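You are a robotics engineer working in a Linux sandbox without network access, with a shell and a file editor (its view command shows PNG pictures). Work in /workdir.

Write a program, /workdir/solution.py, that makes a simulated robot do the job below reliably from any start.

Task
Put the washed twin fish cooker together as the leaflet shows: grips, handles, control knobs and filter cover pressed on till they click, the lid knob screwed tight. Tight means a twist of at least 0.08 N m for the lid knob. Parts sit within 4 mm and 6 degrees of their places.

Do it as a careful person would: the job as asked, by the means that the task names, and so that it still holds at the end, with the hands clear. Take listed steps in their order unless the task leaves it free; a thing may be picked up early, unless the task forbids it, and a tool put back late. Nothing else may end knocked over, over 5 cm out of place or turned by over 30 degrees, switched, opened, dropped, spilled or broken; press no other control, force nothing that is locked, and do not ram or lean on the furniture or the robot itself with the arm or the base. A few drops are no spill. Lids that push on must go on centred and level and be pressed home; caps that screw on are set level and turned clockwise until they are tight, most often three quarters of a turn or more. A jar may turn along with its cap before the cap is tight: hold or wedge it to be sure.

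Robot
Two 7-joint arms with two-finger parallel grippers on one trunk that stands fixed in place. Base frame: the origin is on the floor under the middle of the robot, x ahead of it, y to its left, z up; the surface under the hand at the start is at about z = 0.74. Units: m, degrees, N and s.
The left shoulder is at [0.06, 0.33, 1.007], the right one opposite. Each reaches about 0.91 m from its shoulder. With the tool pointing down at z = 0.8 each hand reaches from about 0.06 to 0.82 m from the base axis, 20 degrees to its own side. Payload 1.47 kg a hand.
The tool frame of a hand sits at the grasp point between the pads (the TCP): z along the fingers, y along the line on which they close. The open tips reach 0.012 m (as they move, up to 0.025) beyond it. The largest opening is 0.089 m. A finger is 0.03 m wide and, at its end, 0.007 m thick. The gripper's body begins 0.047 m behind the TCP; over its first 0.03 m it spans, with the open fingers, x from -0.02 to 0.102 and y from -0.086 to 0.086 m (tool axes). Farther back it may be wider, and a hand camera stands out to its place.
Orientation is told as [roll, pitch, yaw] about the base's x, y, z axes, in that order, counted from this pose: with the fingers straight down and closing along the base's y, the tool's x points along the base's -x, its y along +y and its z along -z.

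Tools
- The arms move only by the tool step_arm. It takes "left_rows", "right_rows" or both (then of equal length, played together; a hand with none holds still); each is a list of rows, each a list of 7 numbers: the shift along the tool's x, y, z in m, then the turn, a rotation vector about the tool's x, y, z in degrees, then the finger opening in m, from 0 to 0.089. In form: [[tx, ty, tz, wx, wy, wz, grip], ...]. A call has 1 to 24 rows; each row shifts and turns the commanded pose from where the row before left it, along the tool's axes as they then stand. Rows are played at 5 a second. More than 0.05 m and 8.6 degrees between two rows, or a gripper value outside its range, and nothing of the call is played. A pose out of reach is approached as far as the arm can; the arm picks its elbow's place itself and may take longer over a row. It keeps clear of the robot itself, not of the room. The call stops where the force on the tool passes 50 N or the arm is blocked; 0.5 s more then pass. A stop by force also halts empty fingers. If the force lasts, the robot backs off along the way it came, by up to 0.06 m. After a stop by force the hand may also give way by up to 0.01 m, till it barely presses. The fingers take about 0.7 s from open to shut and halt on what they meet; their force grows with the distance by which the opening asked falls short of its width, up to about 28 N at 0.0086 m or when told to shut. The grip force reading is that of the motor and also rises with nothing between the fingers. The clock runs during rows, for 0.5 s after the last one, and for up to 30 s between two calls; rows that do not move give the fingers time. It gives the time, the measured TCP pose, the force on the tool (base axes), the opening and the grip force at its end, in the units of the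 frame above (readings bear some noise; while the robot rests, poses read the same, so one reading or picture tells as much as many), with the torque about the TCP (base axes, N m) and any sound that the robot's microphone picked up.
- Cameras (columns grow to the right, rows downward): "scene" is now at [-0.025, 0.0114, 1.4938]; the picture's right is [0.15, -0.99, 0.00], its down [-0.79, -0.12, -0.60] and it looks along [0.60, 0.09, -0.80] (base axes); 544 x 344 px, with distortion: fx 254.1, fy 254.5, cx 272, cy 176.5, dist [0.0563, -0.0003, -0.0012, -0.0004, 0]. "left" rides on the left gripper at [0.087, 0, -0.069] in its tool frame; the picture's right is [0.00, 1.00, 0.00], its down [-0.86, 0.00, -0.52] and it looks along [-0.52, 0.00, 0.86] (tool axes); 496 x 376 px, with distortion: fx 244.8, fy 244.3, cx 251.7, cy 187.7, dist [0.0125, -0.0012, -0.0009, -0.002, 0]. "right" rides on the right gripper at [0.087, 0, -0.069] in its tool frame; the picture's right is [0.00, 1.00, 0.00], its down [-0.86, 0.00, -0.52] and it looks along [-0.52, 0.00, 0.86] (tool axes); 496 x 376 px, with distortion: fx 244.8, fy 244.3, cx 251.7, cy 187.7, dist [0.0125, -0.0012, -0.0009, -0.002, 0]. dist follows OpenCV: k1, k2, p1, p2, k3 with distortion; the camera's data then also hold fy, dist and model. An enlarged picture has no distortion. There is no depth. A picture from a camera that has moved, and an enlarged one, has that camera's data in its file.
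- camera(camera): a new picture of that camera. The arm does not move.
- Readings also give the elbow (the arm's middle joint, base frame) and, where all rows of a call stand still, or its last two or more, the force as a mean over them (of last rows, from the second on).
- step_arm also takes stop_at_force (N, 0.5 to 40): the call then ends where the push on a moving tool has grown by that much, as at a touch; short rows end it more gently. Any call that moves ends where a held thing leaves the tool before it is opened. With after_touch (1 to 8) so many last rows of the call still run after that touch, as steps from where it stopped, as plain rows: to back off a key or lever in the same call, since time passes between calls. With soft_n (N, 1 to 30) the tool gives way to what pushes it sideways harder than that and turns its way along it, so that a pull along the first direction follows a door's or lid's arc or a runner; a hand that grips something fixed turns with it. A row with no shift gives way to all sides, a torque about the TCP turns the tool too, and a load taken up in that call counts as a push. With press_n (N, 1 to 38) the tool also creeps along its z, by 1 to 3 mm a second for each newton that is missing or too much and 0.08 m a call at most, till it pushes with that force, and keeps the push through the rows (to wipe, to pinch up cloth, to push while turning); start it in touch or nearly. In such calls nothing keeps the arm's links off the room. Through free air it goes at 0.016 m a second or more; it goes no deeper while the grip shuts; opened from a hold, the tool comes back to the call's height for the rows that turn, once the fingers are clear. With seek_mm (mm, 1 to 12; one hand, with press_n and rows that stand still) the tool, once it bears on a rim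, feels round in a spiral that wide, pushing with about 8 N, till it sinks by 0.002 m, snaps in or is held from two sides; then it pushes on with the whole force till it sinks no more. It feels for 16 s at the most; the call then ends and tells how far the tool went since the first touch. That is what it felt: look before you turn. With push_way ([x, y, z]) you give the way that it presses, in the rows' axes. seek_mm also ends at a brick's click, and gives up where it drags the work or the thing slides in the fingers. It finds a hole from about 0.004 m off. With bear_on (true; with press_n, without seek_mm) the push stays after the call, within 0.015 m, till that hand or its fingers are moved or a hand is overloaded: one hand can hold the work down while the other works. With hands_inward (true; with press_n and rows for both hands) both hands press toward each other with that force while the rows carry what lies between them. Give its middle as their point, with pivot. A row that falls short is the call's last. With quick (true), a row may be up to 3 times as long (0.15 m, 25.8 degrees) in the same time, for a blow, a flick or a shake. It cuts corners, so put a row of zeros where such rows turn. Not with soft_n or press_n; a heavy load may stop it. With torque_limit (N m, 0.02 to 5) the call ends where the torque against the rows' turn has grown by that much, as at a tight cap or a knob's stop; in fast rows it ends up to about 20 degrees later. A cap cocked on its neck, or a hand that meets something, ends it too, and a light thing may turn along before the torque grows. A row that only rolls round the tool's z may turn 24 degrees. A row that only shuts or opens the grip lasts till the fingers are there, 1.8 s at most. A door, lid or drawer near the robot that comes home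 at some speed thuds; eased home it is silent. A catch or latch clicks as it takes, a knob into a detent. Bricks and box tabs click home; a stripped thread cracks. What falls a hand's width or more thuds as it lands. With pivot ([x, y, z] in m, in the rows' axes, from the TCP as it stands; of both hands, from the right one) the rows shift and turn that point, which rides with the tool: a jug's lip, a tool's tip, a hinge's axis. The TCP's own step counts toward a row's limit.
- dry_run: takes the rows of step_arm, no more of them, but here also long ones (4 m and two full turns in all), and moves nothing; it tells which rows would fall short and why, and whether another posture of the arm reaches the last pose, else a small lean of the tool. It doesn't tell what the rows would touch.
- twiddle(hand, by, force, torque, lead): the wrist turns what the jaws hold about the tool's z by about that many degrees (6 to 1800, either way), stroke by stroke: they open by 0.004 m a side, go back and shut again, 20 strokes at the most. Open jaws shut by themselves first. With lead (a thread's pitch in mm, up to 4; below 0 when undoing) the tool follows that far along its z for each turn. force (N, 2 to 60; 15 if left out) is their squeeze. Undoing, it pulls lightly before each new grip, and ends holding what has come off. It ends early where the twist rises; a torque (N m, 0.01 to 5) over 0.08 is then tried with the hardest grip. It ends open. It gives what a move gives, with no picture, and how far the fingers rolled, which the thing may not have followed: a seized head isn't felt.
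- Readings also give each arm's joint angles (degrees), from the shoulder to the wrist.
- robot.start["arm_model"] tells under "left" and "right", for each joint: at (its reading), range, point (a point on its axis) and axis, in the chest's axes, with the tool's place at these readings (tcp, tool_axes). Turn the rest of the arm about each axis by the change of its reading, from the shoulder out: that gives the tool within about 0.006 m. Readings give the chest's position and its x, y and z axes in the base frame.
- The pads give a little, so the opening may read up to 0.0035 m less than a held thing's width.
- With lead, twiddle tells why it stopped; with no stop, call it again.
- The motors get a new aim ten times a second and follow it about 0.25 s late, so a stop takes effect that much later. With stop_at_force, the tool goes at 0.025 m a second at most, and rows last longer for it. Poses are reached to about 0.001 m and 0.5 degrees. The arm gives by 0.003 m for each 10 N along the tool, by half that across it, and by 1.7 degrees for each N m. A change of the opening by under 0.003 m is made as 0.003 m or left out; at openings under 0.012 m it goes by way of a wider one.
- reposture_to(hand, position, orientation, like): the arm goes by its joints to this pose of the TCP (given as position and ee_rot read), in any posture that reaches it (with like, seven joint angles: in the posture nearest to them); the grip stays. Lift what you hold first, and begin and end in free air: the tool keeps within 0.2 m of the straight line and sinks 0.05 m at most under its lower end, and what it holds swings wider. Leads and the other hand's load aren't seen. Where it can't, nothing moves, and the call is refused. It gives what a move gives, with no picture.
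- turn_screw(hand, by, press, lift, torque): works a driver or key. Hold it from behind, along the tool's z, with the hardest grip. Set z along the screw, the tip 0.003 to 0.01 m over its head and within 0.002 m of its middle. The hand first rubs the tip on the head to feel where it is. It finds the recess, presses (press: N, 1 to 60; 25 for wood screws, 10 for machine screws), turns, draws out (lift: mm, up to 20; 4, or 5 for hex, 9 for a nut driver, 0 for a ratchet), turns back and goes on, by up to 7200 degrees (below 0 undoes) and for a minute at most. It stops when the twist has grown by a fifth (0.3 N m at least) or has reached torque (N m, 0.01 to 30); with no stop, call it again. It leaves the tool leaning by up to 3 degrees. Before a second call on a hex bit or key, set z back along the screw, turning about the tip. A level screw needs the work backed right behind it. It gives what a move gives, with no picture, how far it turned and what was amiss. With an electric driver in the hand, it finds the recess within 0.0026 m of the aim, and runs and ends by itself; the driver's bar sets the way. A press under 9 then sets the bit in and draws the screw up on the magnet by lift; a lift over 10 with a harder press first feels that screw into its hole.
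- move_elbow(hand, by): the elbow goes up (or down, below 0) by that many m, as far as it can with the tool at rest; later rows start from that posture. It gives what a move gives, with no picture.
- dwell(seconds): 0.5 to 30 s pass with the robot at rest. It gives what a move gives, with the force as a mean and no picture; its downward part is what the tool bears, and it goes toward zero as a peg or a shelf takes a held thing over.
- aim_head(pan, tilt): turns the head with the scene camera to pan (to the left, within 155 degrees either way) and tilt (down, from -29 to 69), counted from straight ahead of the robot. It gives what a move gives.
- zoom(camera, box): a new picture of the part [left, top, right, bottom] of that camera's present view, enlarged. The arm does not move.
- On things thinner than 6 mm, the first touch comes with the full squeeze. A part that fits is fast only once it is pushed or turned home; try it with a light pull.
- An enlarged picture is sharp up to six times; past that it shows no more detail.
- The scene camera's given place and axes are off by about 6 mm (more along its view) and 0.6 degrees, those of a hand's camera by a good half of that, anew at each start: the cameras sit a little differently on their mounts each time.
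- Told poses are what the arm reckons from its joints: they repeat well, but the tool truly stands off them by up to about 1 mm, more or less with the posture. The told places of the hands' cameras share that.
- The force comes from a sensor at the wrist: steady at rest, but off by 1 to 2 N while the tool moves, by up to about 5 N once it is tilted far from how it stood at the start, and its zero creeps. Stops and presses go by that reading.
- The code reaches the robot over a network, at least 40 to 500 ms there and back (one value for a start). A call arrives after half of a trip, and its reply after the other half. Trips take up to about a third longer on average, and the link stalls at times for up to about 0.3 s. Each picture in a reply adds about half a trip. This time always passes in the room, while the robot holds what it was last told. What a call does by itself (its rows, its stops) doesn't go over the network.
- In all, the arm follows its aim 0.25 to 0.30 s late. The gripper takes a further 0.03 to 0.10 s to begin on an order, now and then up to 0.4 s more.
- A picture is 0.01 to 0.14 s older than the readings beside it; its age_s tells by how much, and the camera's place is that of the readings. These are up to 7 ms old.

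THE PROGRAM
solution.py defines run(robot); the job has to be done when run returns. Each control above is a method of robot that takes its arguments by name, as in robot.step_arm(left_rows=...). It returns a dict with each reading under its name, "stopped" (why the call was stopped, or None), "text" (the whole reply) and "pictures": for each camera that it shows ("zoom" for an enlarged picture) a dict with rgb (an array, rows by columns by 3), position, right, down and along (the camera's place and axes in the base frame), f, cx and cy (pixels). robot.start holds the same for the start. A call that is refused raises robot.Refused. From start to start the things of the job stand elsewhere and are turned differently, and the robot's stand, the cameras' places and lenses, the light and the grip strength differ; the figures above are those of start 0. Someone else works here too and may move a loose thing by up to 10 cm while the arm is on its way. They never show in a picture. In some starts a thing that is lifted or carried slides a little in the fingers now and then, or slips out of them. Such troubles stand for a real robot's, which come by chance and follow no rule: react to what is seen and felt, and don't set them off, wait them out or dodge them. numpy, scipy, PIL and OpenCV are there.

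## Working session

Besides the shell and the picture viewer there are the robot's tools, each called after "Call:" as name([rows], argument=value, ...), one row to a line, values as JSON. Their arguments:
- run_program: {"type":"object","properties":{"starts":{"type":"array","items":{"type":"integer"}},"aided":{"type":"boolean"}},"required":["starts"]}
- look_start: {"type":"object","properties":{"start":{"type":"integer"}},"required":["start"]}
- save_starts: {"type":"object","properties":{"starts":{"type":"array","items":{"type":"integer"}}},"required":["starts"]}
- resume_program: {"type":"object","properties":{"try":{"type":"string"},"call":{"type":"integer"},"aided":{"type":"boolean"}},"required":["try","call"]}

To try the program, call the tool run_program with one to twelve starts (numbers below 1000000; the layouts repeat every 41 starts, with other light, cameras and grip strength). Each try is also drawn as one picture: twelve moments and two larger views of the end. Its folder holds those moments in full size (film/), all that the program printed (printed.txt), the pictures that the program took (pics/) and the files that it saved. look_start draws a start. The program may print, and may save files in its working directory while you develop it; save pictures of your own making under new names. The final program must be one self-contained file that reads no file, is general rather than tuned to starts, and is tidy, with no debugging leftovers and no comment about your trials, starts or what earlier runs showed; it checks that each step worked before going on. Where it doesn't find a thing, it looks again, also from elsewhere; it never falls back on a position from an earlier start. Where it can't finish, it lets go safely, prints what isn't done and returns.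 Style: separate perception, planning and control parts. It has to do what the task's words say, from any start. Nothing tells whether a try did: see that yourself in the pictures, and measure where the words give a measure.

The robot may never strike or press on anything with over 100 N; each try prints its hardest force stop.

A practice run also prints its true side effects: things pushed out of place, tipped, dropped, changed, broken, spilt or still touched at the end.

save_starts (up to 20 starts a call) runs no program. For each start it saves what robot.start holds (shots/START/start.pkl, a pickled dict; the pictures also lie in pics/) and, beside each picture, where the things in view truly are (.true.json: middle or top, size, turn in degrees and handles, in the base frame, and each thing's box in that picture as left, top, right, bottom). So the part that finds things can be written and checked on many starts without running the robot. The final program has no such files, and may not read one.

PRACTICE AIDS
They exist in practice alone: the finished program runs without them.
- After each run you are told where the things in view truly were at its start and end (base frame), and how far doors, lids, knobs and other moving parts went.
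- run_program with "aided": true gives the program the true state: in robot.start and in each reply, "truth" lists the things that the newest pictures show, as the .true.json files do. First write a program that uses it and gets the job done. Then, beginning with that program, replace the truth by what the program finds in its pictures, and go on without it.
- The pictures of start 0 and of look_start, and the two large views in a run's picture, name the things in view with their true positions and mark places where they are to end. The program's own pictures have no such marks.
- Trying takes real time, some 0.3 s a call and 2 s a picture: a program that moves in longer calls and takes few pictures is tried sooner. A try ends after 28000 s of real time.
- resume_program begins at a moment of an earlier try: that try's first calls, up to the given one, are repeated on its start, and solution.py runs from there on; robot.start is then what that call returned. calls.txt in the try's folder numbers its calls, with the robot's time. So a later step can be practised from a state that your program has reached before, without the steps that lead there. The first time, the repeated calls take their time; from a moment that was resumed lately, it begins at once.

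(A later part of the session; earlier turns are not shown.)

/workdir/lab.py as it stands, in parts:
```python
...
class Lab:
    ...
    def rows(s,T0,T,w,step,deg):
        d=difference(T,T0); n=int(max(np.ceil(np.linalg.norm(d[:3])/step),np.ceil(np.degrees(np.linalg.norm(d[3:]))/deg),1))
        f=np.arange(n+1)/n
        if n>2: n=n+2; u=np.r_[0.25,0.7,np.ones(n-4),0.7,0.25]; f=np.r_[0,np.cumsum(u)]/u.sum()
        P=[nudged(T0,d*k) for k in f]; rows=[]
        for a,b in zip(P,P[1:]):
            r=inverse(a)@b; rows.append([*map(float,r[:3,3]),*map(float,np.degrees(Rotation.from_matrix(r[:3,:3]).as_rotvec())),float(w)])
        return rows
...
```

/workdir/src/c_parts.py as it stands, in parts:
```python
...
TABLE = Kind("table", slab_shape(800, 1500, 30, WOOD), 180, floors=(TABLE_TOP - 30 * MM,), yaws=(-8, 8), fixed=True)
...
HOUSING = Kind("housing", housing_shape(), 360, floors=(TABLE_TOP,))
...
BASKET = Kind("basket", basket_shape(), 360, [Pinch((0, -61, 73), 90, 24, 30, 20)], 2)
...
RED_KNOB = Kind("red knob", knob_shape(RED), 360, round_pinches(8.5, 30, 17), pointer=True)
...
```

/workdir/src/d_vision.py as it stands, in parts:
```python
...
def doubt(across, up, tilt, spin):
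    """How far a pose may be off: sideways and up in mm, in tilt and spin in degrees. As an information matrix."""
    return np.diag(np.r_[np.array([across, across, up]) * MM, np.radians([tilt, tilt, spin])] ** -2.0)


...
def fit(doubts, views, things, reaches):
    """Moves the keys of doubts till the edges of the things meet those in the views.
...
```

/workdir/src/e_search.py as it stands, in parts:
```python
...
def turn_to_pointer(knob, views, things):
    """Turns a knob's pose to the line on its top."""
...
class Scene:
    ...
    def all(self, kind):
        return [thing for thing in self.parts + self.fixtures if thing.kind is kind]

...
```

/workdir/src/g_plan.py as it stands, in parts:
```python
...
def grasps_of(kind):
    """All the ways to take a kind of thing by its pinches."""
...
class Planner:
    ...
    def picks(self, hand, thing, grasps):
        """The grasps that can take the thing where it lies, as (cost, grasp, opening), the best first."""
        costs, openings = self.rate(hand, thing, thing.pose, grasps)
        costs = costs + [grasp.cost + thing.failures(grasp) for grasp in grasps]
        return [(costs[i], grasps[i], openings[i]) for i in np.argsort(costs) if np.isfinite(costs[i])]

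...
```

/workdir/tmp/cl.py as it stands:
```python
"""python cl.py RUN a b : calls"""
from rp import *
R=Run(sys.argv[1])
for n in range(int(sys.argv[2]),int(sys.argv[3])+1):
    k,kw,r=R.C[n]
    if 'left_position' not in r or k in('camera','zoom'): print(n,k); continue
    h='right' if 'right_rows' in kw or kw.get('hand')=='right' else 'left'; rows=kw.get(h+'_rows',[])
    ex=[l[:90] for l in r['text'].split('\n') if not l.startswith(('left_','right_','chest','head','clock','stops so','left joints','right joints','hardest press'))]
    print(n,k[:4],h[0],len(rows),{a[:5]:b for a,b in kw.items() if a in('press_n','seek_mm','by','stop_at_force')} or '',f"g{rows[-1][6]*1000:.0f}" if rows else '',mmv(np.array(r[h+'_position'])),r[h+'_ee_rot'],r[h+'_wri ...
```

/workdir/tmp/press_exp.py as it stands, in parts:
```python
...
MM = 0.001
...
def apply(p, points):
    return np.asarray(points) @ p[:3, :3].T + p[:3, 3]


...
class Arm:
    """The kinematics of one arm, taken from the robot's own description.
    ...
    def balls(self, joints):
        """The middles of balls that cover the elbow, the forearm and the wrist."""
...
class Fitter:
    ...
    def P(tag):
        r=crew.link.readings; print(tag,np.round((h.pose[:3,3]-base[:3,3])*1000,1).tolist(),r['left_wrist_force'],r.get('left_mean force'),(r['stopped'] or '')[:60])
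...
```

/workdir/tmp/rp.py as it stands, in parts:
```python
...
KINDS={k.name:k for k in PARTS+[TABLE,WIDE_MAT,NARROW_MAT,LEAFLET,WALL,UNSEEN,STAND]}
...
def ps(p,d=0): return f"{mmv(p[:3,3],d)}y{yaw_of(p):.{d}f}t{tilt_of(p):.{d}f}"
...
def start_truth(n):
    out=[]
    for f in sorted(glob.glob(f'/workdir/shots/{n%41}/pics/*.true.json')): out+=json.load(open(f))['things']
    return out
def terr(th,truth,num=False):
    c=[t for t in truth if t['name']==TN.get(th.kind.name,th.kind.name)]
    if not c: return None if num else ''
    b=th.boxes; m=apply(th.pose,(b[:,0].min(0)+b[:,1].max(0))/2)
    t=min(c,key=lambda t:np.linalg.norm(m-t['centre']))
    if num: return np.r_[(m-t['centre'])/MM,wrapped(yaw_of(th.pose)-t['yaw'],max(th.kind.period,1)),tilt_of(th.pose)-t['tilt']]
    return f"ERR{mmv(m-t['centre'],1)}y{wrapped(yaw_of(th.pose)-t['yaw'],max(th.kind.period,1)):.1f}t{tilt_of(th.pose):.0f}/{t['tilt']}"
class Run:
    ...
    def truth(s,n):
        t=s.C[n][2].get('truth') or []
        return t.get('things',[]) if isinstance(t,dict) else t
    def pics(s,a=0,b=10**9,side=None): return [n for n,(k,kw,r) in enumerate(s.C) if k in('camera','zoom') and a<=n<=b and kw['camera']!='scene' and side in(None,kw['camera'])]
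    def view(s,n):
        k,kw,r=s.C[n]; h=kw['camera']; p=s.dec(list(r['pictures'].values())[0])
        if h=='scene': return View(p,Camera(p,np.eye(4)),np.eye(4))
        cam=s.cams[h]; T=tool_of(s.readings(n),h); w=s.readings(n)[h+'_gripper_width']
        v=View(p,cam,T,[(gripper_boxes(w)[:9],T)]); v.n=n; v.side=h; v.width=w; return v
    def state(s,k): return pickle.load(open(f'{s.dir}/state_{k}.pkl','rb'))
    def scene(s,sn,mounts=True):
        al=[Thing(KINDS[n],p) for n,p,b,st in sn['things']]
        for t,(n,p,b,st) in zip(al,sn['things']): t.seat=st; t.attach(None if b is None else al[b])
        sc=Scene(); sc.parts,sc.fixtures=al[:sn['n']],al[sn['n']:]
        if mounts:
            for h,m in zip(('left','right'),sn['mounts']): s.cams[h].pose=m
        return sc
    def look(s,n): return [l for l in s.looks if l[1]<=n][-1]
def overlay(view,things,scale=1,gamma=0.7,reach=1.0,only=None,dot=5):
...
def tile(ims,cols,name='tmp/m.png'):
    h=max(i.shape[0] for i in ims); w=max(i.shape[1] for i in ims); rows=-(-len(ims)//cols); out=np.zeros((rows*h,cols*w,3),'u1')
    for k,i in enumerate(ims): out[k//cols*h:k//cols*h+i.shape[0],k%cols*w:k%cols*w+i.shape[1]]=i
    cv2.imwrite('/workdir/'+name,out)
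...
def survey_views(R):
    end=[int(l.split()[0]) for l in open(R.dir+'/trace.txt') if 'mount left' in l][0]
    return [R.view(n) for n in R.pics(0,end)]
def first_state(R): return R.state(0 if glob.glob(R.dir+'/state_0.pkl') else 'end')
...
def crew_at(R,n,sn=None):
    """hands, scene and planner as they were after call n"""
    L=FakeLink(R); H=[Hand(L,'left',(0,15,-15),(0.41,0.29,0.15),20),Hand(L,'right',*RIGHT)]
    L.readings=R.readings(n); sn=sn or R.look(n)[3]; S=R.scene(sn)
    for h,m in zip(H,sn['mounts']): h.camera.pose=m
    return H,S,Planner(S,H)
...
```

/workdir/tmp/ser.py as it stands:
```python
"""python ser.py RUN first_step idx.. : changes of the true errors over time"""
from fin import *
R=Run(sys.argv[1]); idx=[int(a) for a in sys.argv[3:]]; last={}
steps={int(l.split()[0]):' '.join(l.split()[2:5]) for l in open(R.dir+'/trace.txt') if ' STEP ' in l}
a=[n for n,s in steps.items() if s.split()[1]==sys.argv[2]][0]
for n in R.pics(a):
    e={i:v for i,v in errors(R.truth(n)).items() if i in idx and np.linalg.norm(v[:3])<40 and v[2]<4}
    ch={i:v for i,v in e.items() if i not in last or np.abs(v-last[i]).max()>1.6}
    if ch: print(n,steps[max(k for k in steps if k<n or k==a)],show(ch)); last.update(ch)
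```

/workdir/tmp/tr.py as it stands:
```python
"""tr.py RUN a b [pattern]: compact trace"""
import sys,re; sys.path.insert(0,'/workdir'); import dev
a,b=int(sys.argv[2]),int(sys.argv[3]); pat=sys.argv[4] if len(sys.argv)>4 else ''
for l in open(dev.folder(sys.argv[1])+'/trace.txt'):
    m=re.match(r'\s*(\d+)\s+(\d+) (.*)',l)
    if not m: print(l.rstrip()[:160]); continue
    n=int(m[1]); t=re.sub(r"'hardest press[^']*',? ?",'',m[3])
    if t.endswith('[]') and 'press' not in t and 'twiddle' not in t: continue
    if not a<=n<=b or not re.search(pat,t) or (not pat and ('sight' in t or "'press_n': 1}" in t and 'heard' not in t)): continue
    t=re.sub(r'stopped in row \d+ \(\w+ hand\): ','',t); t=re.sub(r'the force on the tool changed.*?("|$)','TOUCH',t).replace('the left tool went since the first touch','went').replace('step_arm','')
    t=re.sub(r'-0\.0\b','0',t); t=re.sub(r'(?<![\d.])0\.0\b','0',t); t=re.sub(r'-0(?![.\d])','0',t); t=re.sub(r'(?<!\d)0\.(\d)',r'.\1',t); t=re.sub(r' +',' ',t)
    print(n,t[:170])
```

View /workdir/tmp/m.png

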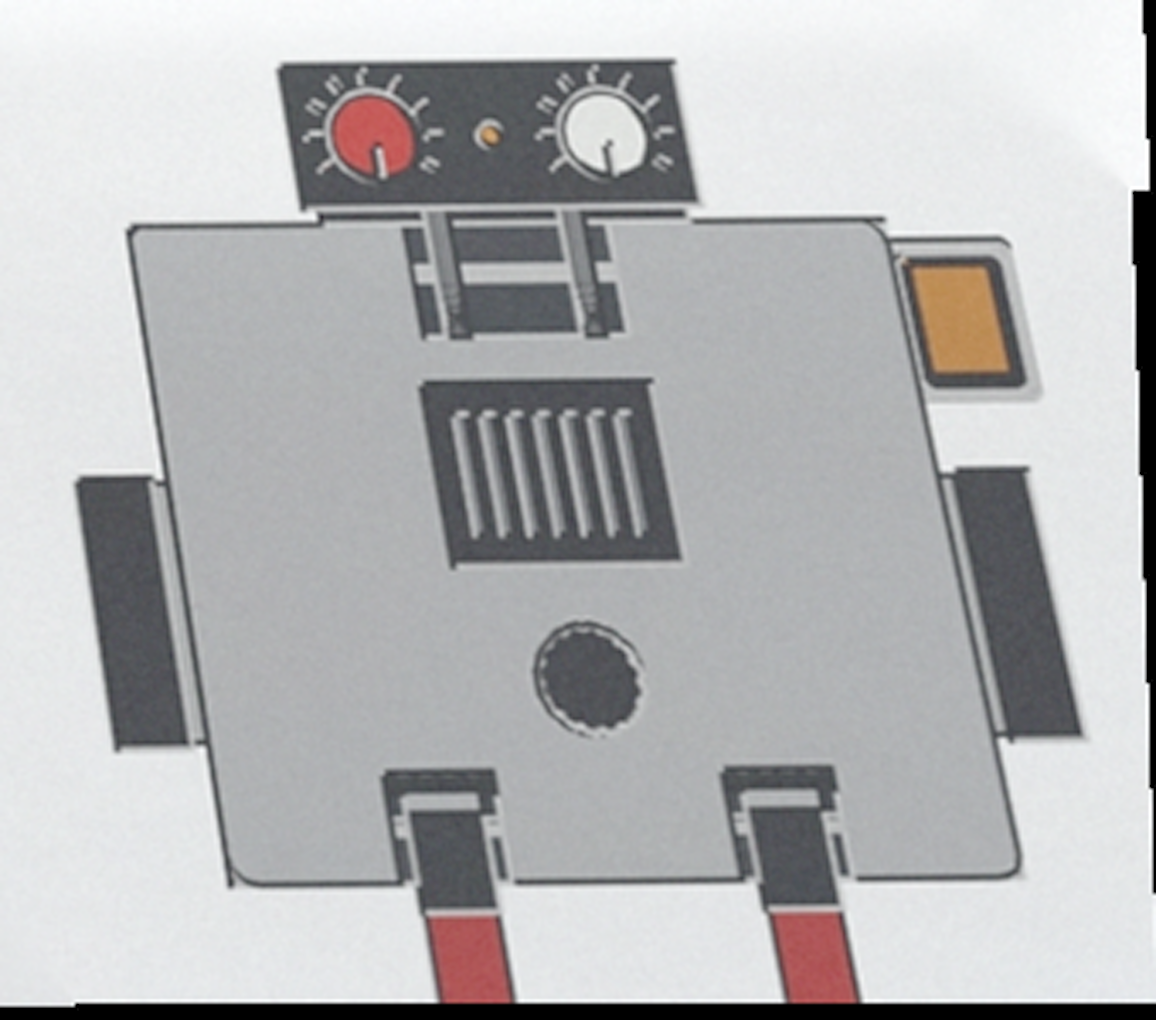

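```bash
cd /workdir
cd tmp; cat > tb.py <<'E'
from rp import *
for r in sys.argv[1:]:
    R=Run(r); S=R.scene(first_state(R)); V=[v for v in survey_views(R) if v.whole]
    t=S.all(TABLE)[0]; p0=t.pose
    def edge(p): return [round(float(apply(p,np.array([(x-p[0,3],-0.75,0.03)]))[0,1])*1000) for x in (0.1,0.3,0.7)]
    out=[]
    for reaches in ((30,25,20,14,10,7,5,4,3),):
        t.pose=p0; t0=time.time(); s=fit({t:doubt(25,0.3,0.05,2)},V,S.parts,reaches)[t]
        out.append(f'{s:.2f} {ps(t.pose,1)} {edge(t.pose)} {time.time()-t0:.1f}s')
    print(r[-7:],ps(p0,1),edge(p0),'->',*out)
E
python tb.py 029_start4{1,2,3,4,5,6,7,8,9} 029_start50 028_start1{0,1,2,3,4,5,6,7,8,9}
```

```text
start41 (654.8 252.3 709.9)y-0.1t0.0 [-497, -497, -498] -> 0.79 (645.1 255.6 709.3)y-0.1t0.0 [-494, -494, -494] 0.2s
start42 (572.9 187.8 710.0)y-0.5t0.0 [-558, -560, -563] -> 0.29 (584.6 200.8 710.3)y-1.1t0.0 [-540, -544, -551] 0.2s
start43 (661.0 267.2 710.1)y-0.5t0.0 [-478, -480, -483] -> 0.84 (645.4 256.1 709.8)y-0.0t0.0 [-494, -494, -494] 0.2s
start44 (584.1 263.4 710.0)y1.0t0.0 [-495, -492, -484] -> 0.77 (595.5 256.8 709.5)y-0.0t0.0 [-493, -493, -493] 0.2s
start45 (590.0 249.4 710.0)y-0.3t0.0 [-498, -499, -501] -> 0.64 (594.9 250.7 710.1)y-0.1t0.0 [-498, -499, -500] 0.2s
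start46 (582.9 244.6 709.9)y-1.2t0.0 [-495, -499, -508] -> 0.76 (595.5 254.6 709.5)y-0.1t0.0 [-494, -495, -496] 0.2s
start47 (649.9 206.6 710.0)y-0.9t0.0 [-535, -538, -544] -> 0.84 (645.7 205.5 709.2)y-0.1t0.0 [-544, -544, -545] 0.2s
start48 (590.7 243.3 709.8)y-0.6t0.0 [-502, -504, -508] -> 0.72 (596.0 254.0 709.7)y-0.1t0.0 [-495, -496, -496] 0.2s
start49 (589.5 220.8 709.9)y-0.1t0.0 [-528, -529, -529] -> 0.80 (595.9 206.0 709.6)y0.0t0.0 [-544, -544, -544] 0.2s
start50 (601.9 224.3 710.2)y-0.7t0.0 [-519, -522, -527] -> 0.75 (596.7 249.2 710.6)y-0.1t0.1 [-500, -500, -501] 0.2s
start10 (603.2 146.0 709.9)y-0.4t0.0 [-601, -602, -605] -> 0.77 (595.3 154.1 709.4)y-0.1t0.1 [-595, -596, -596] 0.2s
start11 (584.1 276.0 710.0)y-0.5t0.0 [-470, -472, -475] -> 0.79 (595.8 255.9 709.5)y-0.1t0.1 [-493, -494, -494] 0.2s
start12 (643.8 160.5 709.8)y-0.0t0.0 [-589, -589, -590] -> 0.88 (645.2 155.7 708.9)y-0.0t0.0 [-594, -594, -594] 0.2s
start13 (593.8 216.8 709.9)y-0.3t0.0 [-531, -532, -534] -> 0.80 (595.0 205.5 709.4)y-0.0t0.0 [-544, -544, -545] 0.2s
start14 (645.9 255.0 710.0)y-0.5t0.0 [-491, -492, -495] -> 0.87 (646.1 256.8 709.3)y0.1t0.0 [-494, -494, -493] 0.2s
start15 (594.7 237.2 710.0)y0.1t0.0 [-514, -513, -513] -> 0.73 (595.2 250.9 709.9)y-0.0t0.1 [-499, -499, -499] 0.2s
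start16 (626.8 251.9 710.0)y0.0t0.0 [-498, -498, -498] -> 0.82 (646.5 251.9 710.2)y-0.0t0.1 [-498, -498, -498] 0.2s
start17 (646.3 153.8 710.1)y-0.1t0.0 [-595, -595, -596] -> 0.86 (645.9 155.3 709.1)y-0.0t0.0 [-595, -595, -595] 0.2s
start18 (604.9 242.3 710.0)y-0.6t0.0 [-503, -505, -509] -> 0.72 (596.6 252.1 710.1)y0.0t0.0 [-498, -498, -498] 0.2s
start19 (596.3 243.8 710.0)y-0.2t0.0 [-505, -505, -507] -> 0.73 (595.6 250.9 710.3)y-0.1t0.0 [-498, -499, -499] 0.2s
```

```bash
cd /workdir/tmp; cat > w1.py <<'E'
from rp import *
edge={41:-.495,44:-.495,46:-.495,48:-.495,49:-.545,50:-.495}
for s,e in edge.items():
    R=Run(f'029_start{s}'); arm=Arm(R.C[0][2],'right',(20,)); rows=[]
    for n,(k,kw,r) in enumerate(R.C):
        if 'right_joint angles' not in r or k in('camera','zoom') or not('right_rows' in kw or kw.get('hand')=='right'): continue
        q=np.array(r['right_joint angles']); b=arm.balls(q)[0]; i=b[:,1].argmin()
        hit='forearm' in r['text']
        rows.append((round((b[i,1]-e)/MM),n,int(i),hit,q.round().astype(int).tolist()))
    rows.sort()
    print(s,*[f'\n  {r}' for r in rows if r[3]][:4],'\n  free',*[r[:3] for r in rows if not r[3]][:6])
E
python w1.py
```

```text
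41 
  free (58, 2, 0) (85, 336, 0) (100, 310, 8) (101, 321, 8) (114, 311, 8) (115, 315, 8)
44 
  free (74, 827, 8) (76, 823, 8) (77, 821, 8) (77, 822, 8) (78, 824, 8) (78, 828, 8)
46 
  (46, 337, 0, True, [-69, 8, 68, 131, -18, 46, -93]) 
  (46, 368, 0, True, [-71, 8, 70, 131, -18, 47, -93]) 
  (47, 323, 0, True, [-70, 8, 69, 132, -17, 46, -93]) 
  (47, 353, 0, True, [-72, 8, 70, 131, -18, 46, -92]) 
  free (85, 339, 0) (87, 340, 0) (88, 325, 0) (89, 324, 0) (89, 326, 0) (89, 370, 0)
48 
  free (107, 752, 0) (107, 753, 0) (116, 8, 0) (118, 825, 0) (119, 610, 0) (119, 638, 0)
49 
  (59, 294, 0, True, [-70, 15, 60, 131, -21, 43, 36]) 
  free (55, 288, 0) (56, 291, 0) (57, 292, 0) (57, 293, 0) (76, 315, 0) (77, 314, 0)
50 
  (45, 301, 0, True, [-66, 9, 65, 140, -15, 36, 17]) 
  (54, 580, 0, True, [17, -60, 25, 157, 33, 55, -26]) 
  (56, 610, 0, True, [17, -59, 26, 156, 34, 55, -27]) 
  (95, 302, 0, True, [-70, -2, 70, 140, 1, 40, 5]) 
  free (57, 505, 0) (68, 504, 0) (69, 321, 0) (69, 322, 0) (69, 323, 0) (70, 320, 0)
```

```bash
cd /workdir; python tmp/tr.py 029_start44 783 837 | cut -c1-150 | head -40; cd tmp; python cl.py 029_start44 822 833 | cut -c1-140; cd ..;  python tmp/tr.py 029_start50 405 540 'SETBACK|plan|measure|gripped|> ' | cut -c1-150
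```

```text
810  measure lid knob .06 (705 -450 768)y3t180 (3.3 -4.1 -8.0)[0 0 .1] ERR(9 -19 0)y0t180/180
810  measure lid knob .70 (696 -431 768)y0t180 (-.1 -.3 -.3)[1.0 .1 .3] ERR(0 0 0)y0t180/180
810  plan right pass hold (0 -4 -13)y-90t10 tilt 10 open 40/18 to (480 0 1077)y-180t92 .4s
817  measure lid knob .66 (696 -430 768)y-1t180 (.1 .9 0)[0 0 -1.7] ERR(0 1 0)y0t180/180
823  gripped 16.8 27.6 [.2, -1.0, -.7]
824  > (696.1 -427.1 1014.1) F [.3, -.7, -1.5] w 0 ['heard: thud', 'the held thing left the tool; the commanded pose is now the measured one']
824 SETBACK the right hand was the held thing left the tool; the commanded pose is now the measured one
825 SETBACK the right hand has no safe route
830  measure lid knob .05 (693 -425 999)y1t158 (-2.9 5.3 -.5)[-20.0 -8.5 .4] ERR(-25 -20 232)y0t158/180
830  measure lid knob .59 (720 -410 768)y1t180 (.9 .8 -5.2)[-1.4 2.0 .4] ERR(0 0 0)y0t180/180
830  plan right pass hold (0 -4 -13)y-90t10 tilt 10 open 40/18 to (480 0 1077)y-180t92 .5s
831 SETBACK the right hand has no safe route
831 SETBACK the right hand has no safe route
831 SETBACK the right hand has no safe route
833  measure lid knob .57 (721 -410 768)y1t180 (.4 -.1 0)[0 0 .1] ERR(1 0 0)y0t180/180
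833  plan right pass hold (0 -4 -13)y-90t10 tilt 10 open 40/18 to (480 0 1077)y-180t92 .5s
833 SETBACK the right hand has no safe route
833 SETBACK the right hand has no safe route
833 SETBACK the right hand has no safe route
835  measure lid knob .57 (720 -410 776)y1t180 (-.5 -.2 8.0)[0 0 -.2] ERR(0 0 8)y0t180/180
835  plan right pass hold (0 -4 -13)y-90t10 tilt 10 open 40/18 to (480 0 1077)y-180t92 .9s
835 SETBACK the right hand has no safe route
835 SETBACK the right hand has no safe route
835 SETBACK the right hand has no safe route
837  measure lid knob .58 (720 -410 768)y1t180 (.5 .3 -8.0)[0 0 .3] ERR(0 0 0)y0t180/180
837  plan right pass hold (0 -4 -13)y-90t10 tilt 10 open 40/18 to (480 0 1077)y-180t92 .5s
837 SETBACK the right hand has no safe route
837 SETBACK the right hand has no safe route
837 END real 1884s
822 step r 2 {'stop_': 6} g40 (696.1 -426.5 781.9) [0.1, -10.0, -91.2] [0.2, -1.0, -0.9] w 40.0 0.1
823 step r 1  g0 (696.1 -426.5 782.2) [0.1, -10.0, -91.2] [0.2, -1.0, -0.7] w 16.8 27.6
824 step r 15  g0 (696.1 -427.1 1014.1) [0.0, -10.0, -91.3] [0.3, -0.7, -1.5] w 0.0 22.9 heard: thud stopped in row 11 (right hand): the hel
825 step r 1  g12 (696.3 -427.0 1014.0) [0.1, -10.0, -91.2] [0.3, -0.9, -1.1] w 12.0 0.1
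826 step r 3  g12 (695.9 -426.5 1090.7) [3.0, -10.2, -91.7] [0.0, -0.9, -1.1] w 12.0 0.1
827 repo r 0   (648.9 -424.2 1090.1) [0.2, 27.9, 170.9] [0.8, -0.8, -1.4] w 12.0 0.1
828 step r 3  g12 (649.3 -424.0 1025.7) [-0.4, 28.1, 170.8] [0.9, -0.6, -1.5] w 12.0 0.1
829 camera
830 zoom
831 step r 1  g40 (649.2 -424.0 1025.7) [-0.4, 28.2, 170.8] [0.8, -0.7, -1.6] w 40.0 0.1
832 camera
833 zoom
424  measure basket .24 (280 -67 748)y-21t0 (2.2 7.2 0)[0 0 -2.4] ERR(-30 -7 0)y-15t0/0
424 SETBACK the basket can't be found
427 SETBACK the right hand has no safe route
429  measure basket .00 (284 -69 748)y-21t0 (3.7 -1.5 0)[0 0 0] ERR(-26 -9 0)y-15t0/0
429 SETBACK the right hand has no safe route
456  measure basket .24 (280 -67 748)y-22t0 (-4.1 1.6 0)[0 0 -.1] ERR(-30 -7 0)y-16t0/0
456 SETBACK the basket can't be found
456  plan left FINAL hold (0 -61 88)y90t180 tilt 0 open 46/24 to (519 298 789)y-88t0 .2s
461  measure basket .23 (285 -73 748)y-23t0 (5.9 -6.5 -.1)[0 0 -1.8] ERR(-38 -21 0)y-22t0/0
461  measure basket .45 (268 -51 748)y180t0 (1.4 .4 4.3)[-2.6 .6 1.4] ERR(-48 37 0)y-179t0/0
461  plan left FINAL hold (0 -61 88)y90t180 tilt 0 open 46/24 to (519 298 789)y-88t0 .2s
466  measure basket .24 (261 -50 748)y-180t0 (-6.4 .2 .1)[0 0 .1] ERR(-43 1 -51)y1t0/42
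466  measure basket .28 (293 -56 748)y161t0 (-1.0 -4.7 7.6)[.7 -.1 .9] ERR(-18 30 0)y162t0/0
469  measure basket .27 (299 -60 748)y161t0 (5.9 -4.2 0)[0 0 .1] ERR(-12 26 0)y162t0/0
469  measure basket .38 (295 -73 748)y165t0 (.9 5.5 5.8)[5.2 -.9 -.3] ERR(-17 13 0)y166t0/0
498  measure basket .23 (295 -73 748)y164t0 (.1 -.3 0)[0 0 -.6] ERR(-17 13 0)y165t0/0
498 SETBACK the basket can't be found
507  measure basket .30 (293 -64 748)y165t0 (-1.5 9.4 0)[0 0 .8] ERR(-19 22 0)y166t0/0
507  plan left FINAL hold (0 -61 88)y90t180 tilt 0 open 46/24 to (519 299 789)y-88t0 .3s
513  measure basket .24 (296 -66 748)y165t0 (2.7 -1.6 0)[0 0 .5] ERR(-15 22 0)y165t0/0
513  measure basket .40 (316 -51 748)y0t0 (.5 -1.4 1.5)[-3.7 -.2 1.0] ERR(0 1 0)y0t0/0
513  plan left FINAL hold (0 -61 88)y90t180 tilt 0 open 46/24 to (519 299 789)y-88t0 .2s
519  measure basket .39 (319 -45 748)y0t0 (2.6 5.9 .2)[0 0 .1] ERR(13 1 0)y-1t0/0
519  plan left FINAL hold (0 -61 88)y90t180 tilt 0 open 46/24 to (519 299 789)y-88t0 .2s
523  measure basket .24 (314 -46 748)y4t0 (-4.9 -1.0 -.1)[0 0 3.6] ERR(13 -9 0)y4t0/0
523  measure basket .41 (264 -68 748)y-11t0 (-.4 .9 1.6)[.6 .6 -.3] ERR(-41 -31 0)y-11t0/0
523  plan left FINAL hold (0 -61 88)y90t180 tilt 0 open 46/24 to (519 299 789)y-88t0 .2s
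524  > (316.6 -103.7 877.3) F [-.3, .8, 3.4] w 49.6 ['the held thing left the tool; the commanded pose is now the measured one']
524 SETBACK the left hand was the held thing left the tool; the commanded pose is now the measured one
532 SETBACK the right hand has no safe route
534  measure basket .00 (268 -69 748)y-11t0 (3.9 -.7 .2)[-.1 .1 0] ERR(-37 -32 0)y-11t0/0
534 SETBACK the right hand has no safe route
  File "solution.py", line 2453, in run
    try: _run(D.rec)
         ~~~~^^^^^^^
  File "solution.py", line 2343, in run
    fitter.mount(step)
    ~~~~~~~~~~~~^^^^^^
  File "solution.py", line 2378, in <lambda>
    old=getattr(cls,name); setattr(cls,name,lambda self,*a,**k:f(old,self,*a,**k))
                                                               ~^^^^^^^^^^^^^^^^^
  File "solution.py", line 2427, in _
    T('STEP',k,step.part.name,f'real {time.time()-D.t0:.0f}s'); pickle.dump(snap(),open(f'state_{k}.pkl','wb')); old(self,step)
                                                                                                                 ~~~^^^^^^^^^^^
  File "solution.py", line 2074, in mount
    moves += self.advance(thing, step, base, moves < 2)
             ~~~~~~~~~~~~^^^^^^^^^^^^^^^^^^^^^^^^^^^^^^
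  File "solution.py", line 2087, in advance
    if not self.take(plan, thing):
           ~~~~~~~~~^^^^^^^^^^^^^
  File "solution.py", line 2131, in take
    self.crew.make_way_for(hand)
    ~~~~~~~~~~~~~~~~~~~~~~^^^^^^
  File "solution.py", line 1939, in make_way_for
    self.park(self.planner.other(hand))
    ~~~~~~~~~^^^^^^^^^^^^^^^^^^^^^^^^^^
  File "solution.py", line 1936, in park
    self.go(hand, hand.home)
    ~~~~~~~^^^^^^^^^^^^^^^^^
  File "solution.py", line 1932, in go
    hand.travel(self.route(hand, goal))
    ~~~~~~~~~~~^^^^^^^^^^^^^^^^^^^^^^^^
  File "solution.py", line 1873, in travel
    self.swing(leg.tools[-1], leg.joints[-1])
    ~~~~~~~~~~^^^^^^^^^^^^^^^^^^^^^^^^^^^^^^^
  File "solution.py", line 1858, in swing
    stopped = self.link.call("reposture_to", hand=self.side, position=goal[:3, 3].tolist(),
              ~~~~~~~~~~~~~~^^^^^^^^^^^^^^^^^^^^^^^^^^^^^^^^^^^^^^^^^^^^^^^^^^^^^^^^^^^^^^^
                             orientation=roll_pitch_yaw((goal @ DOWN)[:3, :3]), like=posture.tolist())["stopped"]
                             ^^^^^^^^^^^^^^^^^^^^^^^^^^^^^^^^^^^^^^^^^^^^^^^^^^^^^^^^^^^^^^^^^^^^^^^^^
  File "solution.py", line 2378, in <lambda>
    old=getattr(cls,name); setattr(cls,name,lambda self,*a,**k:f(old,self,*a,**k))
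                                                               ~^^^^^^^^^^^^^^^^^
  File "solution.py", line 2385, in _
    if len(D.setbacks)>int(OPTS.get('cap',9)) or time.time()-D.t0>int(OPTS.get('secs',3000)): raise KeyError('dev cap')
                                                                                              ^^^^^^^^^^^^^^^^^^^^^^^^^
KeyError: 'dev cap'
```

```bash
cd /workdir; python tmp/tr.py 029_start50 0 424 'basket' | cut -c1-150 | tail -22; cd tmp; python - <<'E'
from rp import *
R=Run('029_start50')
print([(t['centre'],t['yaw'],t['tilt']) for t in start_truth(50) if 'fry' in t['name']][:2])
ns=R.pics(380,424); print(ns)
for n in ns[:3]+ns[-1:]: print(n,[(t['centre'],t['yaw'],t['tilt']) for t in R.truth(n) if 'fry' in t['name']])
S=R.scene(R.look(395)[3])
tile([overlay(R.view(n),S.parts,1,only=S.all(BASKET)) for n in ns[:6]],3)
E
```

```text
  File "solution.py", line 1936, in park
    self.go(hand, hand.home)
    ~~~~~~~^^^^^^^^^^^^^^^^^
  File "solution.py", line 1932, in go
    hand.travel(self.route(hand, goal))
    ~~~~~~~~~~~^^^^^^^^^^^^^^^^^^^^^^^^
  File "solution.py", line 1873, in travel
    self.swing(leg.tools[-1], leg.joints[-1])
    ~~~~~~~~~~^^^^^^^^^^^^^^^^^^^^^^^^^^^^^^^
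  File "solution.py", line 1858, in swing
    stopped = self.link.call("reposture_to", hand=self.side, position=goal[:3, 3].tolist(),
              ~~~~~~~~~~~~~~^^^^^^^^^^^^^^^^^^^^^^^^^^^^^^^^^^^^^^^^^^^^^^^^^^^^^^^^^^^^^^^
                             orientation=roll_pitch_yaw((goal @ DOWN)[:3, :3]), like=posture.tolist())["stopped"]
                             ^^^^^^^^^^^^^^^^^^^^^^^^^^^^^^^^^^^^^^^^^^^^^^^^^^^^^^^^^^^^^^^^^^^^^^^^^
  File "solution.py", line 2378, in <lambda>
    old=getattr(cls,name); setattr(cls,name,lambda self,*a,**k:f(old,self,*a,**k))
                                                               ~^^^^^^^^^^^^^^^^^
  File "solution.py", line 2385, in _
    if len(D.setbacks)>int(OPTS.get('cap',9)) or time.time()-D.t0>int(OPTS.get('secs',3000)): raise KeyError('dev cap')
                                                                                              ^^^^^^^^^^^^^^^^^^^^^^^^^
KeyError: 'dev cap'

[([0.289, -0.048, 0.795], 0.0, 0), ([0.307, -0.25, 0.795], 170.0, 0)]
[384, 391, 392, 394, 395, 399, 400, 402, 403, 405, 406, 409, 410, 413, 414, 416, 417, 419, 420, 423, 424]
384 [([0.304, -0.081, 0.801], 2.0, 9), ([0.298, -0.041, 0.862], -178.0, 45)]
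391 [([0.303, -0.077, 0.795], -6.0, 0), ([0.293, -0.045, 0.845], 174.0, 47)]
392 [([0.303, -0.077, 0.795], -6.0, 0), ([0.293, -0.045, 0.845], 174.0, 47)]
424 [([0.303, -0.077, 0.795], -6.0, 0), ([0.293, -0.045, 0.845], 174.0, 47)]
```

View /workdir/tmp/m.png

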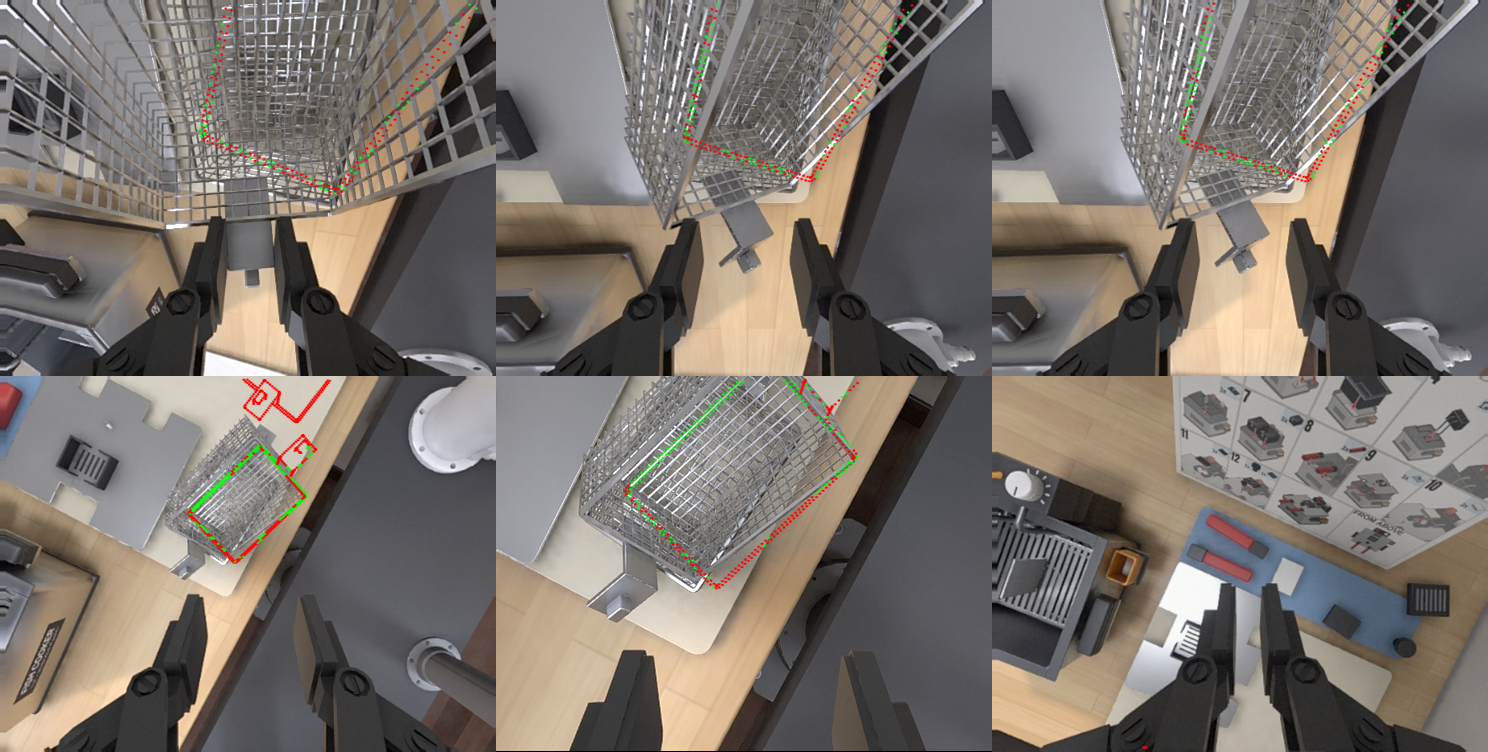

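```bash
cd /workdir; sed -i 's/    if not m: print(l.rstrip()\[:160\]); continue/    if not m:\n        if b>5000: print(l.rstrip()[:160])\n        continue/' tmp/tr.py; python tmp/tr.py 029_start50 362 393 | cut -c1-150; cd tmp; python cl.py 029_start50 374 390 | cut -c1-120
```

```text
362  > (525.1 246.1 843.7) F [-.2, .3, 0] w 3.8 ["TOUCH]
362  landed True (.3 -.1 -.1)[.1 .1 .3]
368  gauge housing .67 (0 -.3 0)[0 0 .1]ERR(1 0 1)y0t0/0
368  gauge guard .75 (.5 0 0)[0 0 .2]ERR(0 0 0)y0t0/0 seat (0 .5 0)[0 0 .2]
368 STEP 8 basket real 1119s
368  plan left stage hold (5 -59 96)y90t167 tilt 13 open 50/28 to (300 -50 748)y180t0 .8s
373  measure basket .71 (304 -268 748)y169t0 (-.4 .6 -.4)[0 0 -.7] ERR(0 0 0)y-1t0/0
380  gripped 25.6 28.0 [.1, 0, .6]
384  load .26 (0 0 0)[0 0 0] ERR(3 6 -42)y-2t1/45
385  > (295.7 5.8 869.7) F [-1.0, 1.4, 3.7] w 24.3 ["TOUCH]
386  > (295.4 4.6 870.1) F [-1.2, 0, 3.1] w 24.3 ["TOUCH]
388  plan left FINAL hold (0 -61 88)y90t180 tilt 0 open 46/24 to (519 299 789)y-88t0 .2s
392  measure basket .24 (304 -51 748)y-180t0 (2.4 3.4 0)[0 0 .5] ERR(1 44 0)y-174t0/0
392  measure basket .41 (269 -63 740)y-39t0 (-.9 .1 -1.0)[1.8 -.8 -1.0] ERR(-45 0 -8)y-33t0/0
374 step l 2  g50 (300.0 -212.4 886.9) [-11.8, -5.1, 79.3] [-0.3, 0.1, 0.4] w 49.9 0.0
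375 step l 2  g50 (299.5 -210.9 887.7) [-11.8, -5.0, 79.3] [-0.4, 0.2, 0.3] w 49.9 0.0
376 step l 2  g50 (299.9 -211.6 888.0) [-11.8, -5.0, 79.3] [-0.9, 0.0, 0.3] w 49.9 0.1
377 step l 8 {'stop_': 6} g50 (309.8 -209.4 842.8) [-12.1, -5.0, 79.5] [-0.2, 0.1, 0.1] w 49.9 0.1
378 step l 2 {'stop_': 6} g50 (309.7 -209.5 843.1) [-12.1, -5.0, 79.5] [-0.1, 0.1, 0.2] w 49.9 0.0
379 step l 2 {'stop_': 6} g50 (309.9 -209.8 844.3) [-12.1, -5.0, 79.5] [-0.2, -0.2, 0.3] w 49.9 0.1
380 step l 1  g0 (310.1 -209.7 844.3) [-12.1, -5.0, 79.5] [0.1, 0.0, 0.6] w 25.6 28.0
381 step l 8  g0 (310.4 -209.0 953.7) [-12.1, -5.1, 79.5] [-0.4, 0.0, -1.1] w 24.3 27.9
382 step l 12  g0 (295.9 9.1 953.4) [-11.9, -5.0, 90.0] [-0.2, -0.2, -1.4] w 24.3 27.9
383 step l 7  g0 (295.8 6.3 869.2) [-13.1, -4.1, 90.2] [-1.9, 2.0, 8.8] w 25.0 27.4
384 camera
385 step l 3 {'stop_': 5} g0 (295.7 5.8 869.7) [-13.4, -3.8, 90.2] [-1.0, 1.4, 3.7] w 24.3 28.3 stopped in row 2 (left h
386 step l 14 {'stop_': 4} g0 (295.4 4.6 870.1) [-13.5, -3.5, 90.2] [-1.2, 0.0, 3.1] w 24.3 28.3 stopped in row 4 (left 
387 step l 1  g36 (295.7 6.1 869.3) [-12.9, -3.9, 90.1] [-0.2, -0.1, 0.6] w 35.5 0.1
388 step l 3  g36 (285.7 2.9 913.3) [-13.0, -4.0, 90.1] [-0.6, -0.1, -0.1] w 35.5 0.1
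389 step l 1  g46 (285.8 3.0 913.1) [-13.0, -4.0, 90.1] [-0.4, -0.1, 0.0] w 45.4 0.0
390 step l 3  g46 (301.2 6.0 881.3) [-0.3, -0.1, 89.9] [-0.7, 0.1, 0.2] w 45.4 0.0
```

```bash
cd /workdir; grep -i "basket" runs/029_start50/trace.txt | head -12 | cut -c1-130; cd tmp; python - <<'E'
from rp import *
R=Run('029_start50')
for k in (0,7,8):
    S=R.scene(R.state(k)); print(k,[ps(t.pose) for t in S.all(BASKET)])
V=[v for v in survey_views(R) if v.whole]
S=R.scene(R.state(0))
tile([overlay(v,S.parts,1,only=S.all(BASKET)) for v in (V[1],V[2],V[3])],3)
E
```

```text
  27    38   sight basket 0.57 (304 -267 748)y170t0 9.1s
  27    38   sight basket 0.49 (302 -263 739)y170t4 8.4s
  43    98   measure basket 0.58 (304 -267 748)y170t0 (-0.4 -0.2 -0.1)[-0.1 0.3 0.1] ERR(0 1 -0)y-0t0/0
  43    98   measure basket 0.64 (304 -267 748)y170t0 (1.9 -3.7 9.3)[-3.5 0.1 0.5] ERR(0 1 -0)y-0t0/0
  43    98   measure basket 0.65 (304 -268 748)y170t0 (-1.2 0.7 -0.0)[-0.1 0.0 -1.0] ERR(-0 -0 -0)y0t0/0
  43    98   measure basket 0.54 (303 -268 748)y170t0 (-0.2 0.4 -0.1)[0.0 -0.0 -0.3] ERR(-1 -0 -0)y-0t0/0
 368   719 STEP 8 basket real 1119s
 373   729   measure basket 0.71 (304 -268 748)y169t0 (-0.4 0.6 -0.4)[0.0 0.0 -0.7] ERR(-0 -0 -0)y-1t0/0
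 373   729   sight basket 0.63 (304 -262 739)y170t1 0.6s
 392   760   measure basket 0.24 (304 -51 748)y-180t0 (2.4 3.4 -0.0)[-0.0 0.0 0.5] ERR(1 44 -0)y-174t0/0
 392   760   sight basket 0.43 (270 -63 741)y-38t2 0.6s
 392   760   measure basket 0.41 (269 -63 740)y-39t0 (-0.9 0.1 -1.0)[1.8 -0.8 -1.0] ERR(-45 -0 -8)y-33t0/0
0 ['(304 -269 748)y170t0', '(303 -269 748)y170t0']
7 ['(304 -269 748)y170t0', '(303 -269 748)y170t0']
8 ['(304 -269 748)y170t0', '(303 -269 748)y170t0']
```

View /workdir/tmp/m.png

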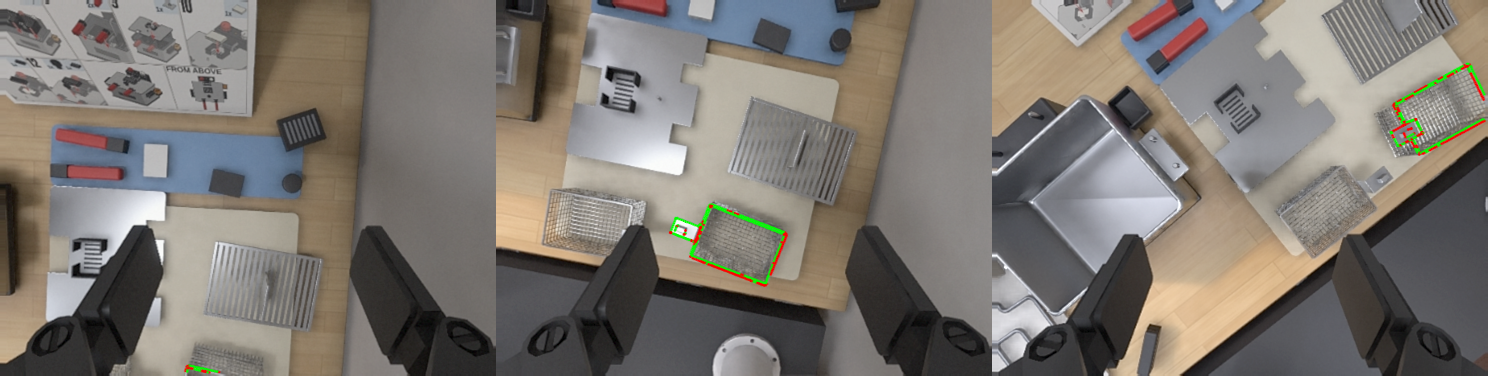

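```bash
cd /workdir; python tmp/tr.py 029_start46 150 300 'knob|load|gripped|landed|> |plan|SETB' | cut -c1-150 | head -48;  python tmp/tr.py 029_start47 315 330 | cut -c1-150
```

```text
151  gripped 13.9 28.0 [.1, .4, .1]
154  load .57 (1.3 7.3 11.9)[-3.6 .4 .2] ERR(5 -3 -1)y0t3/6
157  > (453.0 266.6 966.6) F [.9, .4, -3.0] w 13.6 ["TOUCH]
157 SETBACK the pot met something on its way in
161  load .80 (-5.2 3.9 .2)[-1.7 -.4 -.2] ERR(-3 3 -3)y0t2/3
165  > (490.0 726.8 849.1) F [-.1, .4, -2.3] w 13.3 ["TOUCH]
177  plan left FINAL hold (0 -95 98)y0t155 tilt 25 open 36/14 to (556 261 768)y-94t0 .2s
189  gripped 13.9 27.5 [.6, -.2, -.1]
192  load .70 (-.3 2.1 5.6)[-1.2 -.1 -.1] ERR(2 -1 -2)y0t1/2
198  > (463.4 268.2 889.8) F [4.6, .5, -6.0] w 14.5 ["TOUCH]
199  > {'press_n': 8, 'seek_mm': 5} (459.9 268.0 872.3) F [.1, -.4, -1.4] w 13.9 ['went: [-.0036, -.0003, -.0174]', 'it sank and bears again, or is he
200  > {'press_n': 1} (460.6 268.3 873.7) F [-.4, .8, -2.9] w 14.5 []
200  landed True (-2.3 -.9 11.2)[1.7 .3 .3]
221  plan left FINAL hold (0 88 122)y180t180 tilt 0 open 70/48 to (600 258 772)y-94t0 .3s
233  gripped 48.1 28.0 [.4, -.7, .4]
236  load .50 (.2 -.2 -.1)[.1 .1 0] ERR(-1 1 0)y0t0/0
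241  load .50 (.2 0 0)[0 .1 .1] ERR(-1 1 0)y0t0/0
245  > (687.6 251.0 893.7) F [-.2, .1, -4.1] w 48.1 ["TOUCH]
245  landed True (-.8 -.2 -.1)[0 .3 .1]
252 STEP 5 red knob real 863s
252  plan left FINAL hold (0 0 30)y0t180 tilt 0 open 52/30 to (690 288 900)y-94t0 .5s
257  measure red knob .77 (261 907 748)y36t0 (-.3 -1.7 -.1)[0 0 3.5] ERR(0 0 1)y0t0/0
257  sight red knob .80 (261 907 748)y34t2 .2s
262  gripped 29.9 27.9 [.1, -.4, -.1]
266  load .55 (0 0 0)[0 0 0] ERR(0 -1 0)y10t1/0
269  load .54 (0 0 0)[0 0 0] ERR(0 -1 0)y10t0/0
273  > (689.9 288.8 931.7) F [.6, -.5, .5] w 29.6 ["TOUCH]
273  landed True (-.5 -.1 1.9)[0 .2 -.2]
274  > {'press_n': 24} (689.5 288.5 929.7) F [5.0, -.1, 21.0] w 29.6 ['heard: snap']
275  > {'press_n': 1} (689.4 288.9 929.6) F [2.2, -1.7, 2.1] w 29.6 []
283  gauge red knob .64 (.1 .1 0)[0 0 0]ERR(0 0 0)y11t0/0 seat (-.1 .1 0)[0 0 0]
283 STEP 6 white knob real 961s
283  plan left FINAL hold (0 0 30)y180t180 tilt 0 open 52/30 to (685 213 900)y-94t0 .5s
288  measure white knob .57 (284 814 748)y-83t0 (-.6 -.3 .1)[0 0 -.1] ERR(0 1 1)y1t0/0
288  sight white knob .72 (284 813 748)y-81t3 .3s
288  measure white knob .57 (284 814 748)y-83t0 (0 .4 -.4)[2.6 .6 -2.8] ERR(0 1 1)y1t0/0
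295  gripped 29.9 28.1 [-.2, -.6, .2]
299  load .53 (0 0 0)[0 0 0] ERR(0 1 0)y1t0/0
318  gauge housing .59 (.7 .5 0)[0 0 -.2]ERR(-1 -1 1)y-1t0/0
318  gauge guard .76 (.4 .9 0)[0 0 .2]ERR(0 0 0)y0t0/0 seat (-.3 -.9 0)[0 0 .2]
318 STEP 8 basket real 1005s
318  plan left stage hold (5 -57 95)y-90t164 tilt 16 open 50/28 to (325 175 740)y0t0 1.0s
323  measure basket .18 (334 -70 748)y-2t0 (.2 1.7 -.1)[0 0 -2.9] ERR(-9 54 0)y-2t0/0
323  measure basket .35 (338 -97 740)y1t0 (-.1 -3.0 -1.2)[1.3 -1.6 -1.2] ERR(-3 27 -8)y1t0/0
327  measure basket .32 (343 -96 748)y0t0 (4.2 1.0 8.0)[.1 -.1 -1.1] ERR(1 28 0)y0t0/0
327  measure basket .60 (342 -125 748)y0t0 (.1 1.5 6.9)[1.1 .1 -.2] ERR(0 -1 0)y0t0/0
327 SETBACK no hand can take the basket where it lies
330  gauge housing .59 (.1 -.4 0)[0 0 0]ERR(0 -1 1)y-1t0/0
```

```bash
cd /workdir/tmp; cat > k1.py <<'E'
from rp import *
for r in ['029_start4%d'%i for i in range(1,10)]+['029_start50']:
    R=Run(r); out=[]
    for tag,n,vs,sn in R.looks:
        if tag in('load red knob','load white knob'):
            S=R.scene(sn); t=S.all(KINDS[tag[5:]])[0]; v=R.view(n); a=terr(t,R.truth(n),True)
            turn_to_pointer(t,[v],S.parts); b=terr(t,R.truth(n),True)
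            out.append(f'{tag[5]}{a[3]:.0f}>{b[3]:.1f}')
    print(r[-2:],*out)
R=Run('029_start47'); H,S,P=crew_at(R,327)
for b in S.all(BASKET):
    print(ps(b.pose),[(h.side,len(p),p and round(p[0][0],1)) for h in H for p in [P.picks(h,b,grasps_of(BASKET))]])
v=R.view(326); R2=Run('029_start44'); S2=R2.scene(R2.look(118)[3]); R3=Run('029_start46'); S3=R3.scene(R3.look(269)[3])
tile([overlay(v,S.parts,1,only=S.all(BASKET)),overlay(R2.view(118),S2.parts,1,only=S2.all(HOUSING)),overlay(R3.view(269),S3.parts,1,only=S3.all(RED_KNOB))],3)
E
python k1.py
```

```text
41 r1>0.0 r-1>-2.5 r-1>-2.4 w1>1.2 w1>0.9
42 r-1>-0.3 r-0>0.6 r-0>0.5 w3>1.9 w0>4.0 w1>4.1
43 r-0>-0.6 r0>-0.1 w1>0.1 w1>0.3
44 r-0>2.2 r0>-0.4 r1>0.2 w0>2.6 w0>2.6
45 r0>-1.3 r0>-0.3 w0>-0.2 w1>0.1
46 r10>1.5 r10>1.1 w1>1.8 w1>2.0
47 r1>2.1 r1>2.4 w0>1.7 w1>1.3
48 r0>1.4 r-0>0.3 w-1>-0.7 w-1>0.1 w-2>-0.5
49 r0>4.5 r0>4.1 w1>2.9 w1>3.4
50 r-2>-2.6 r-0>-0.5 r0>0.5 w-1>0.0 w-1>-0.3
(335 -72 748)y0t0 [('left', 442, np.float64(0.0)), ('right', 433, np.float64(0.0))]
(342 -125 748)y-0t0 [('left', 0, []), ('right', 29, np.float64(3.9))]
```

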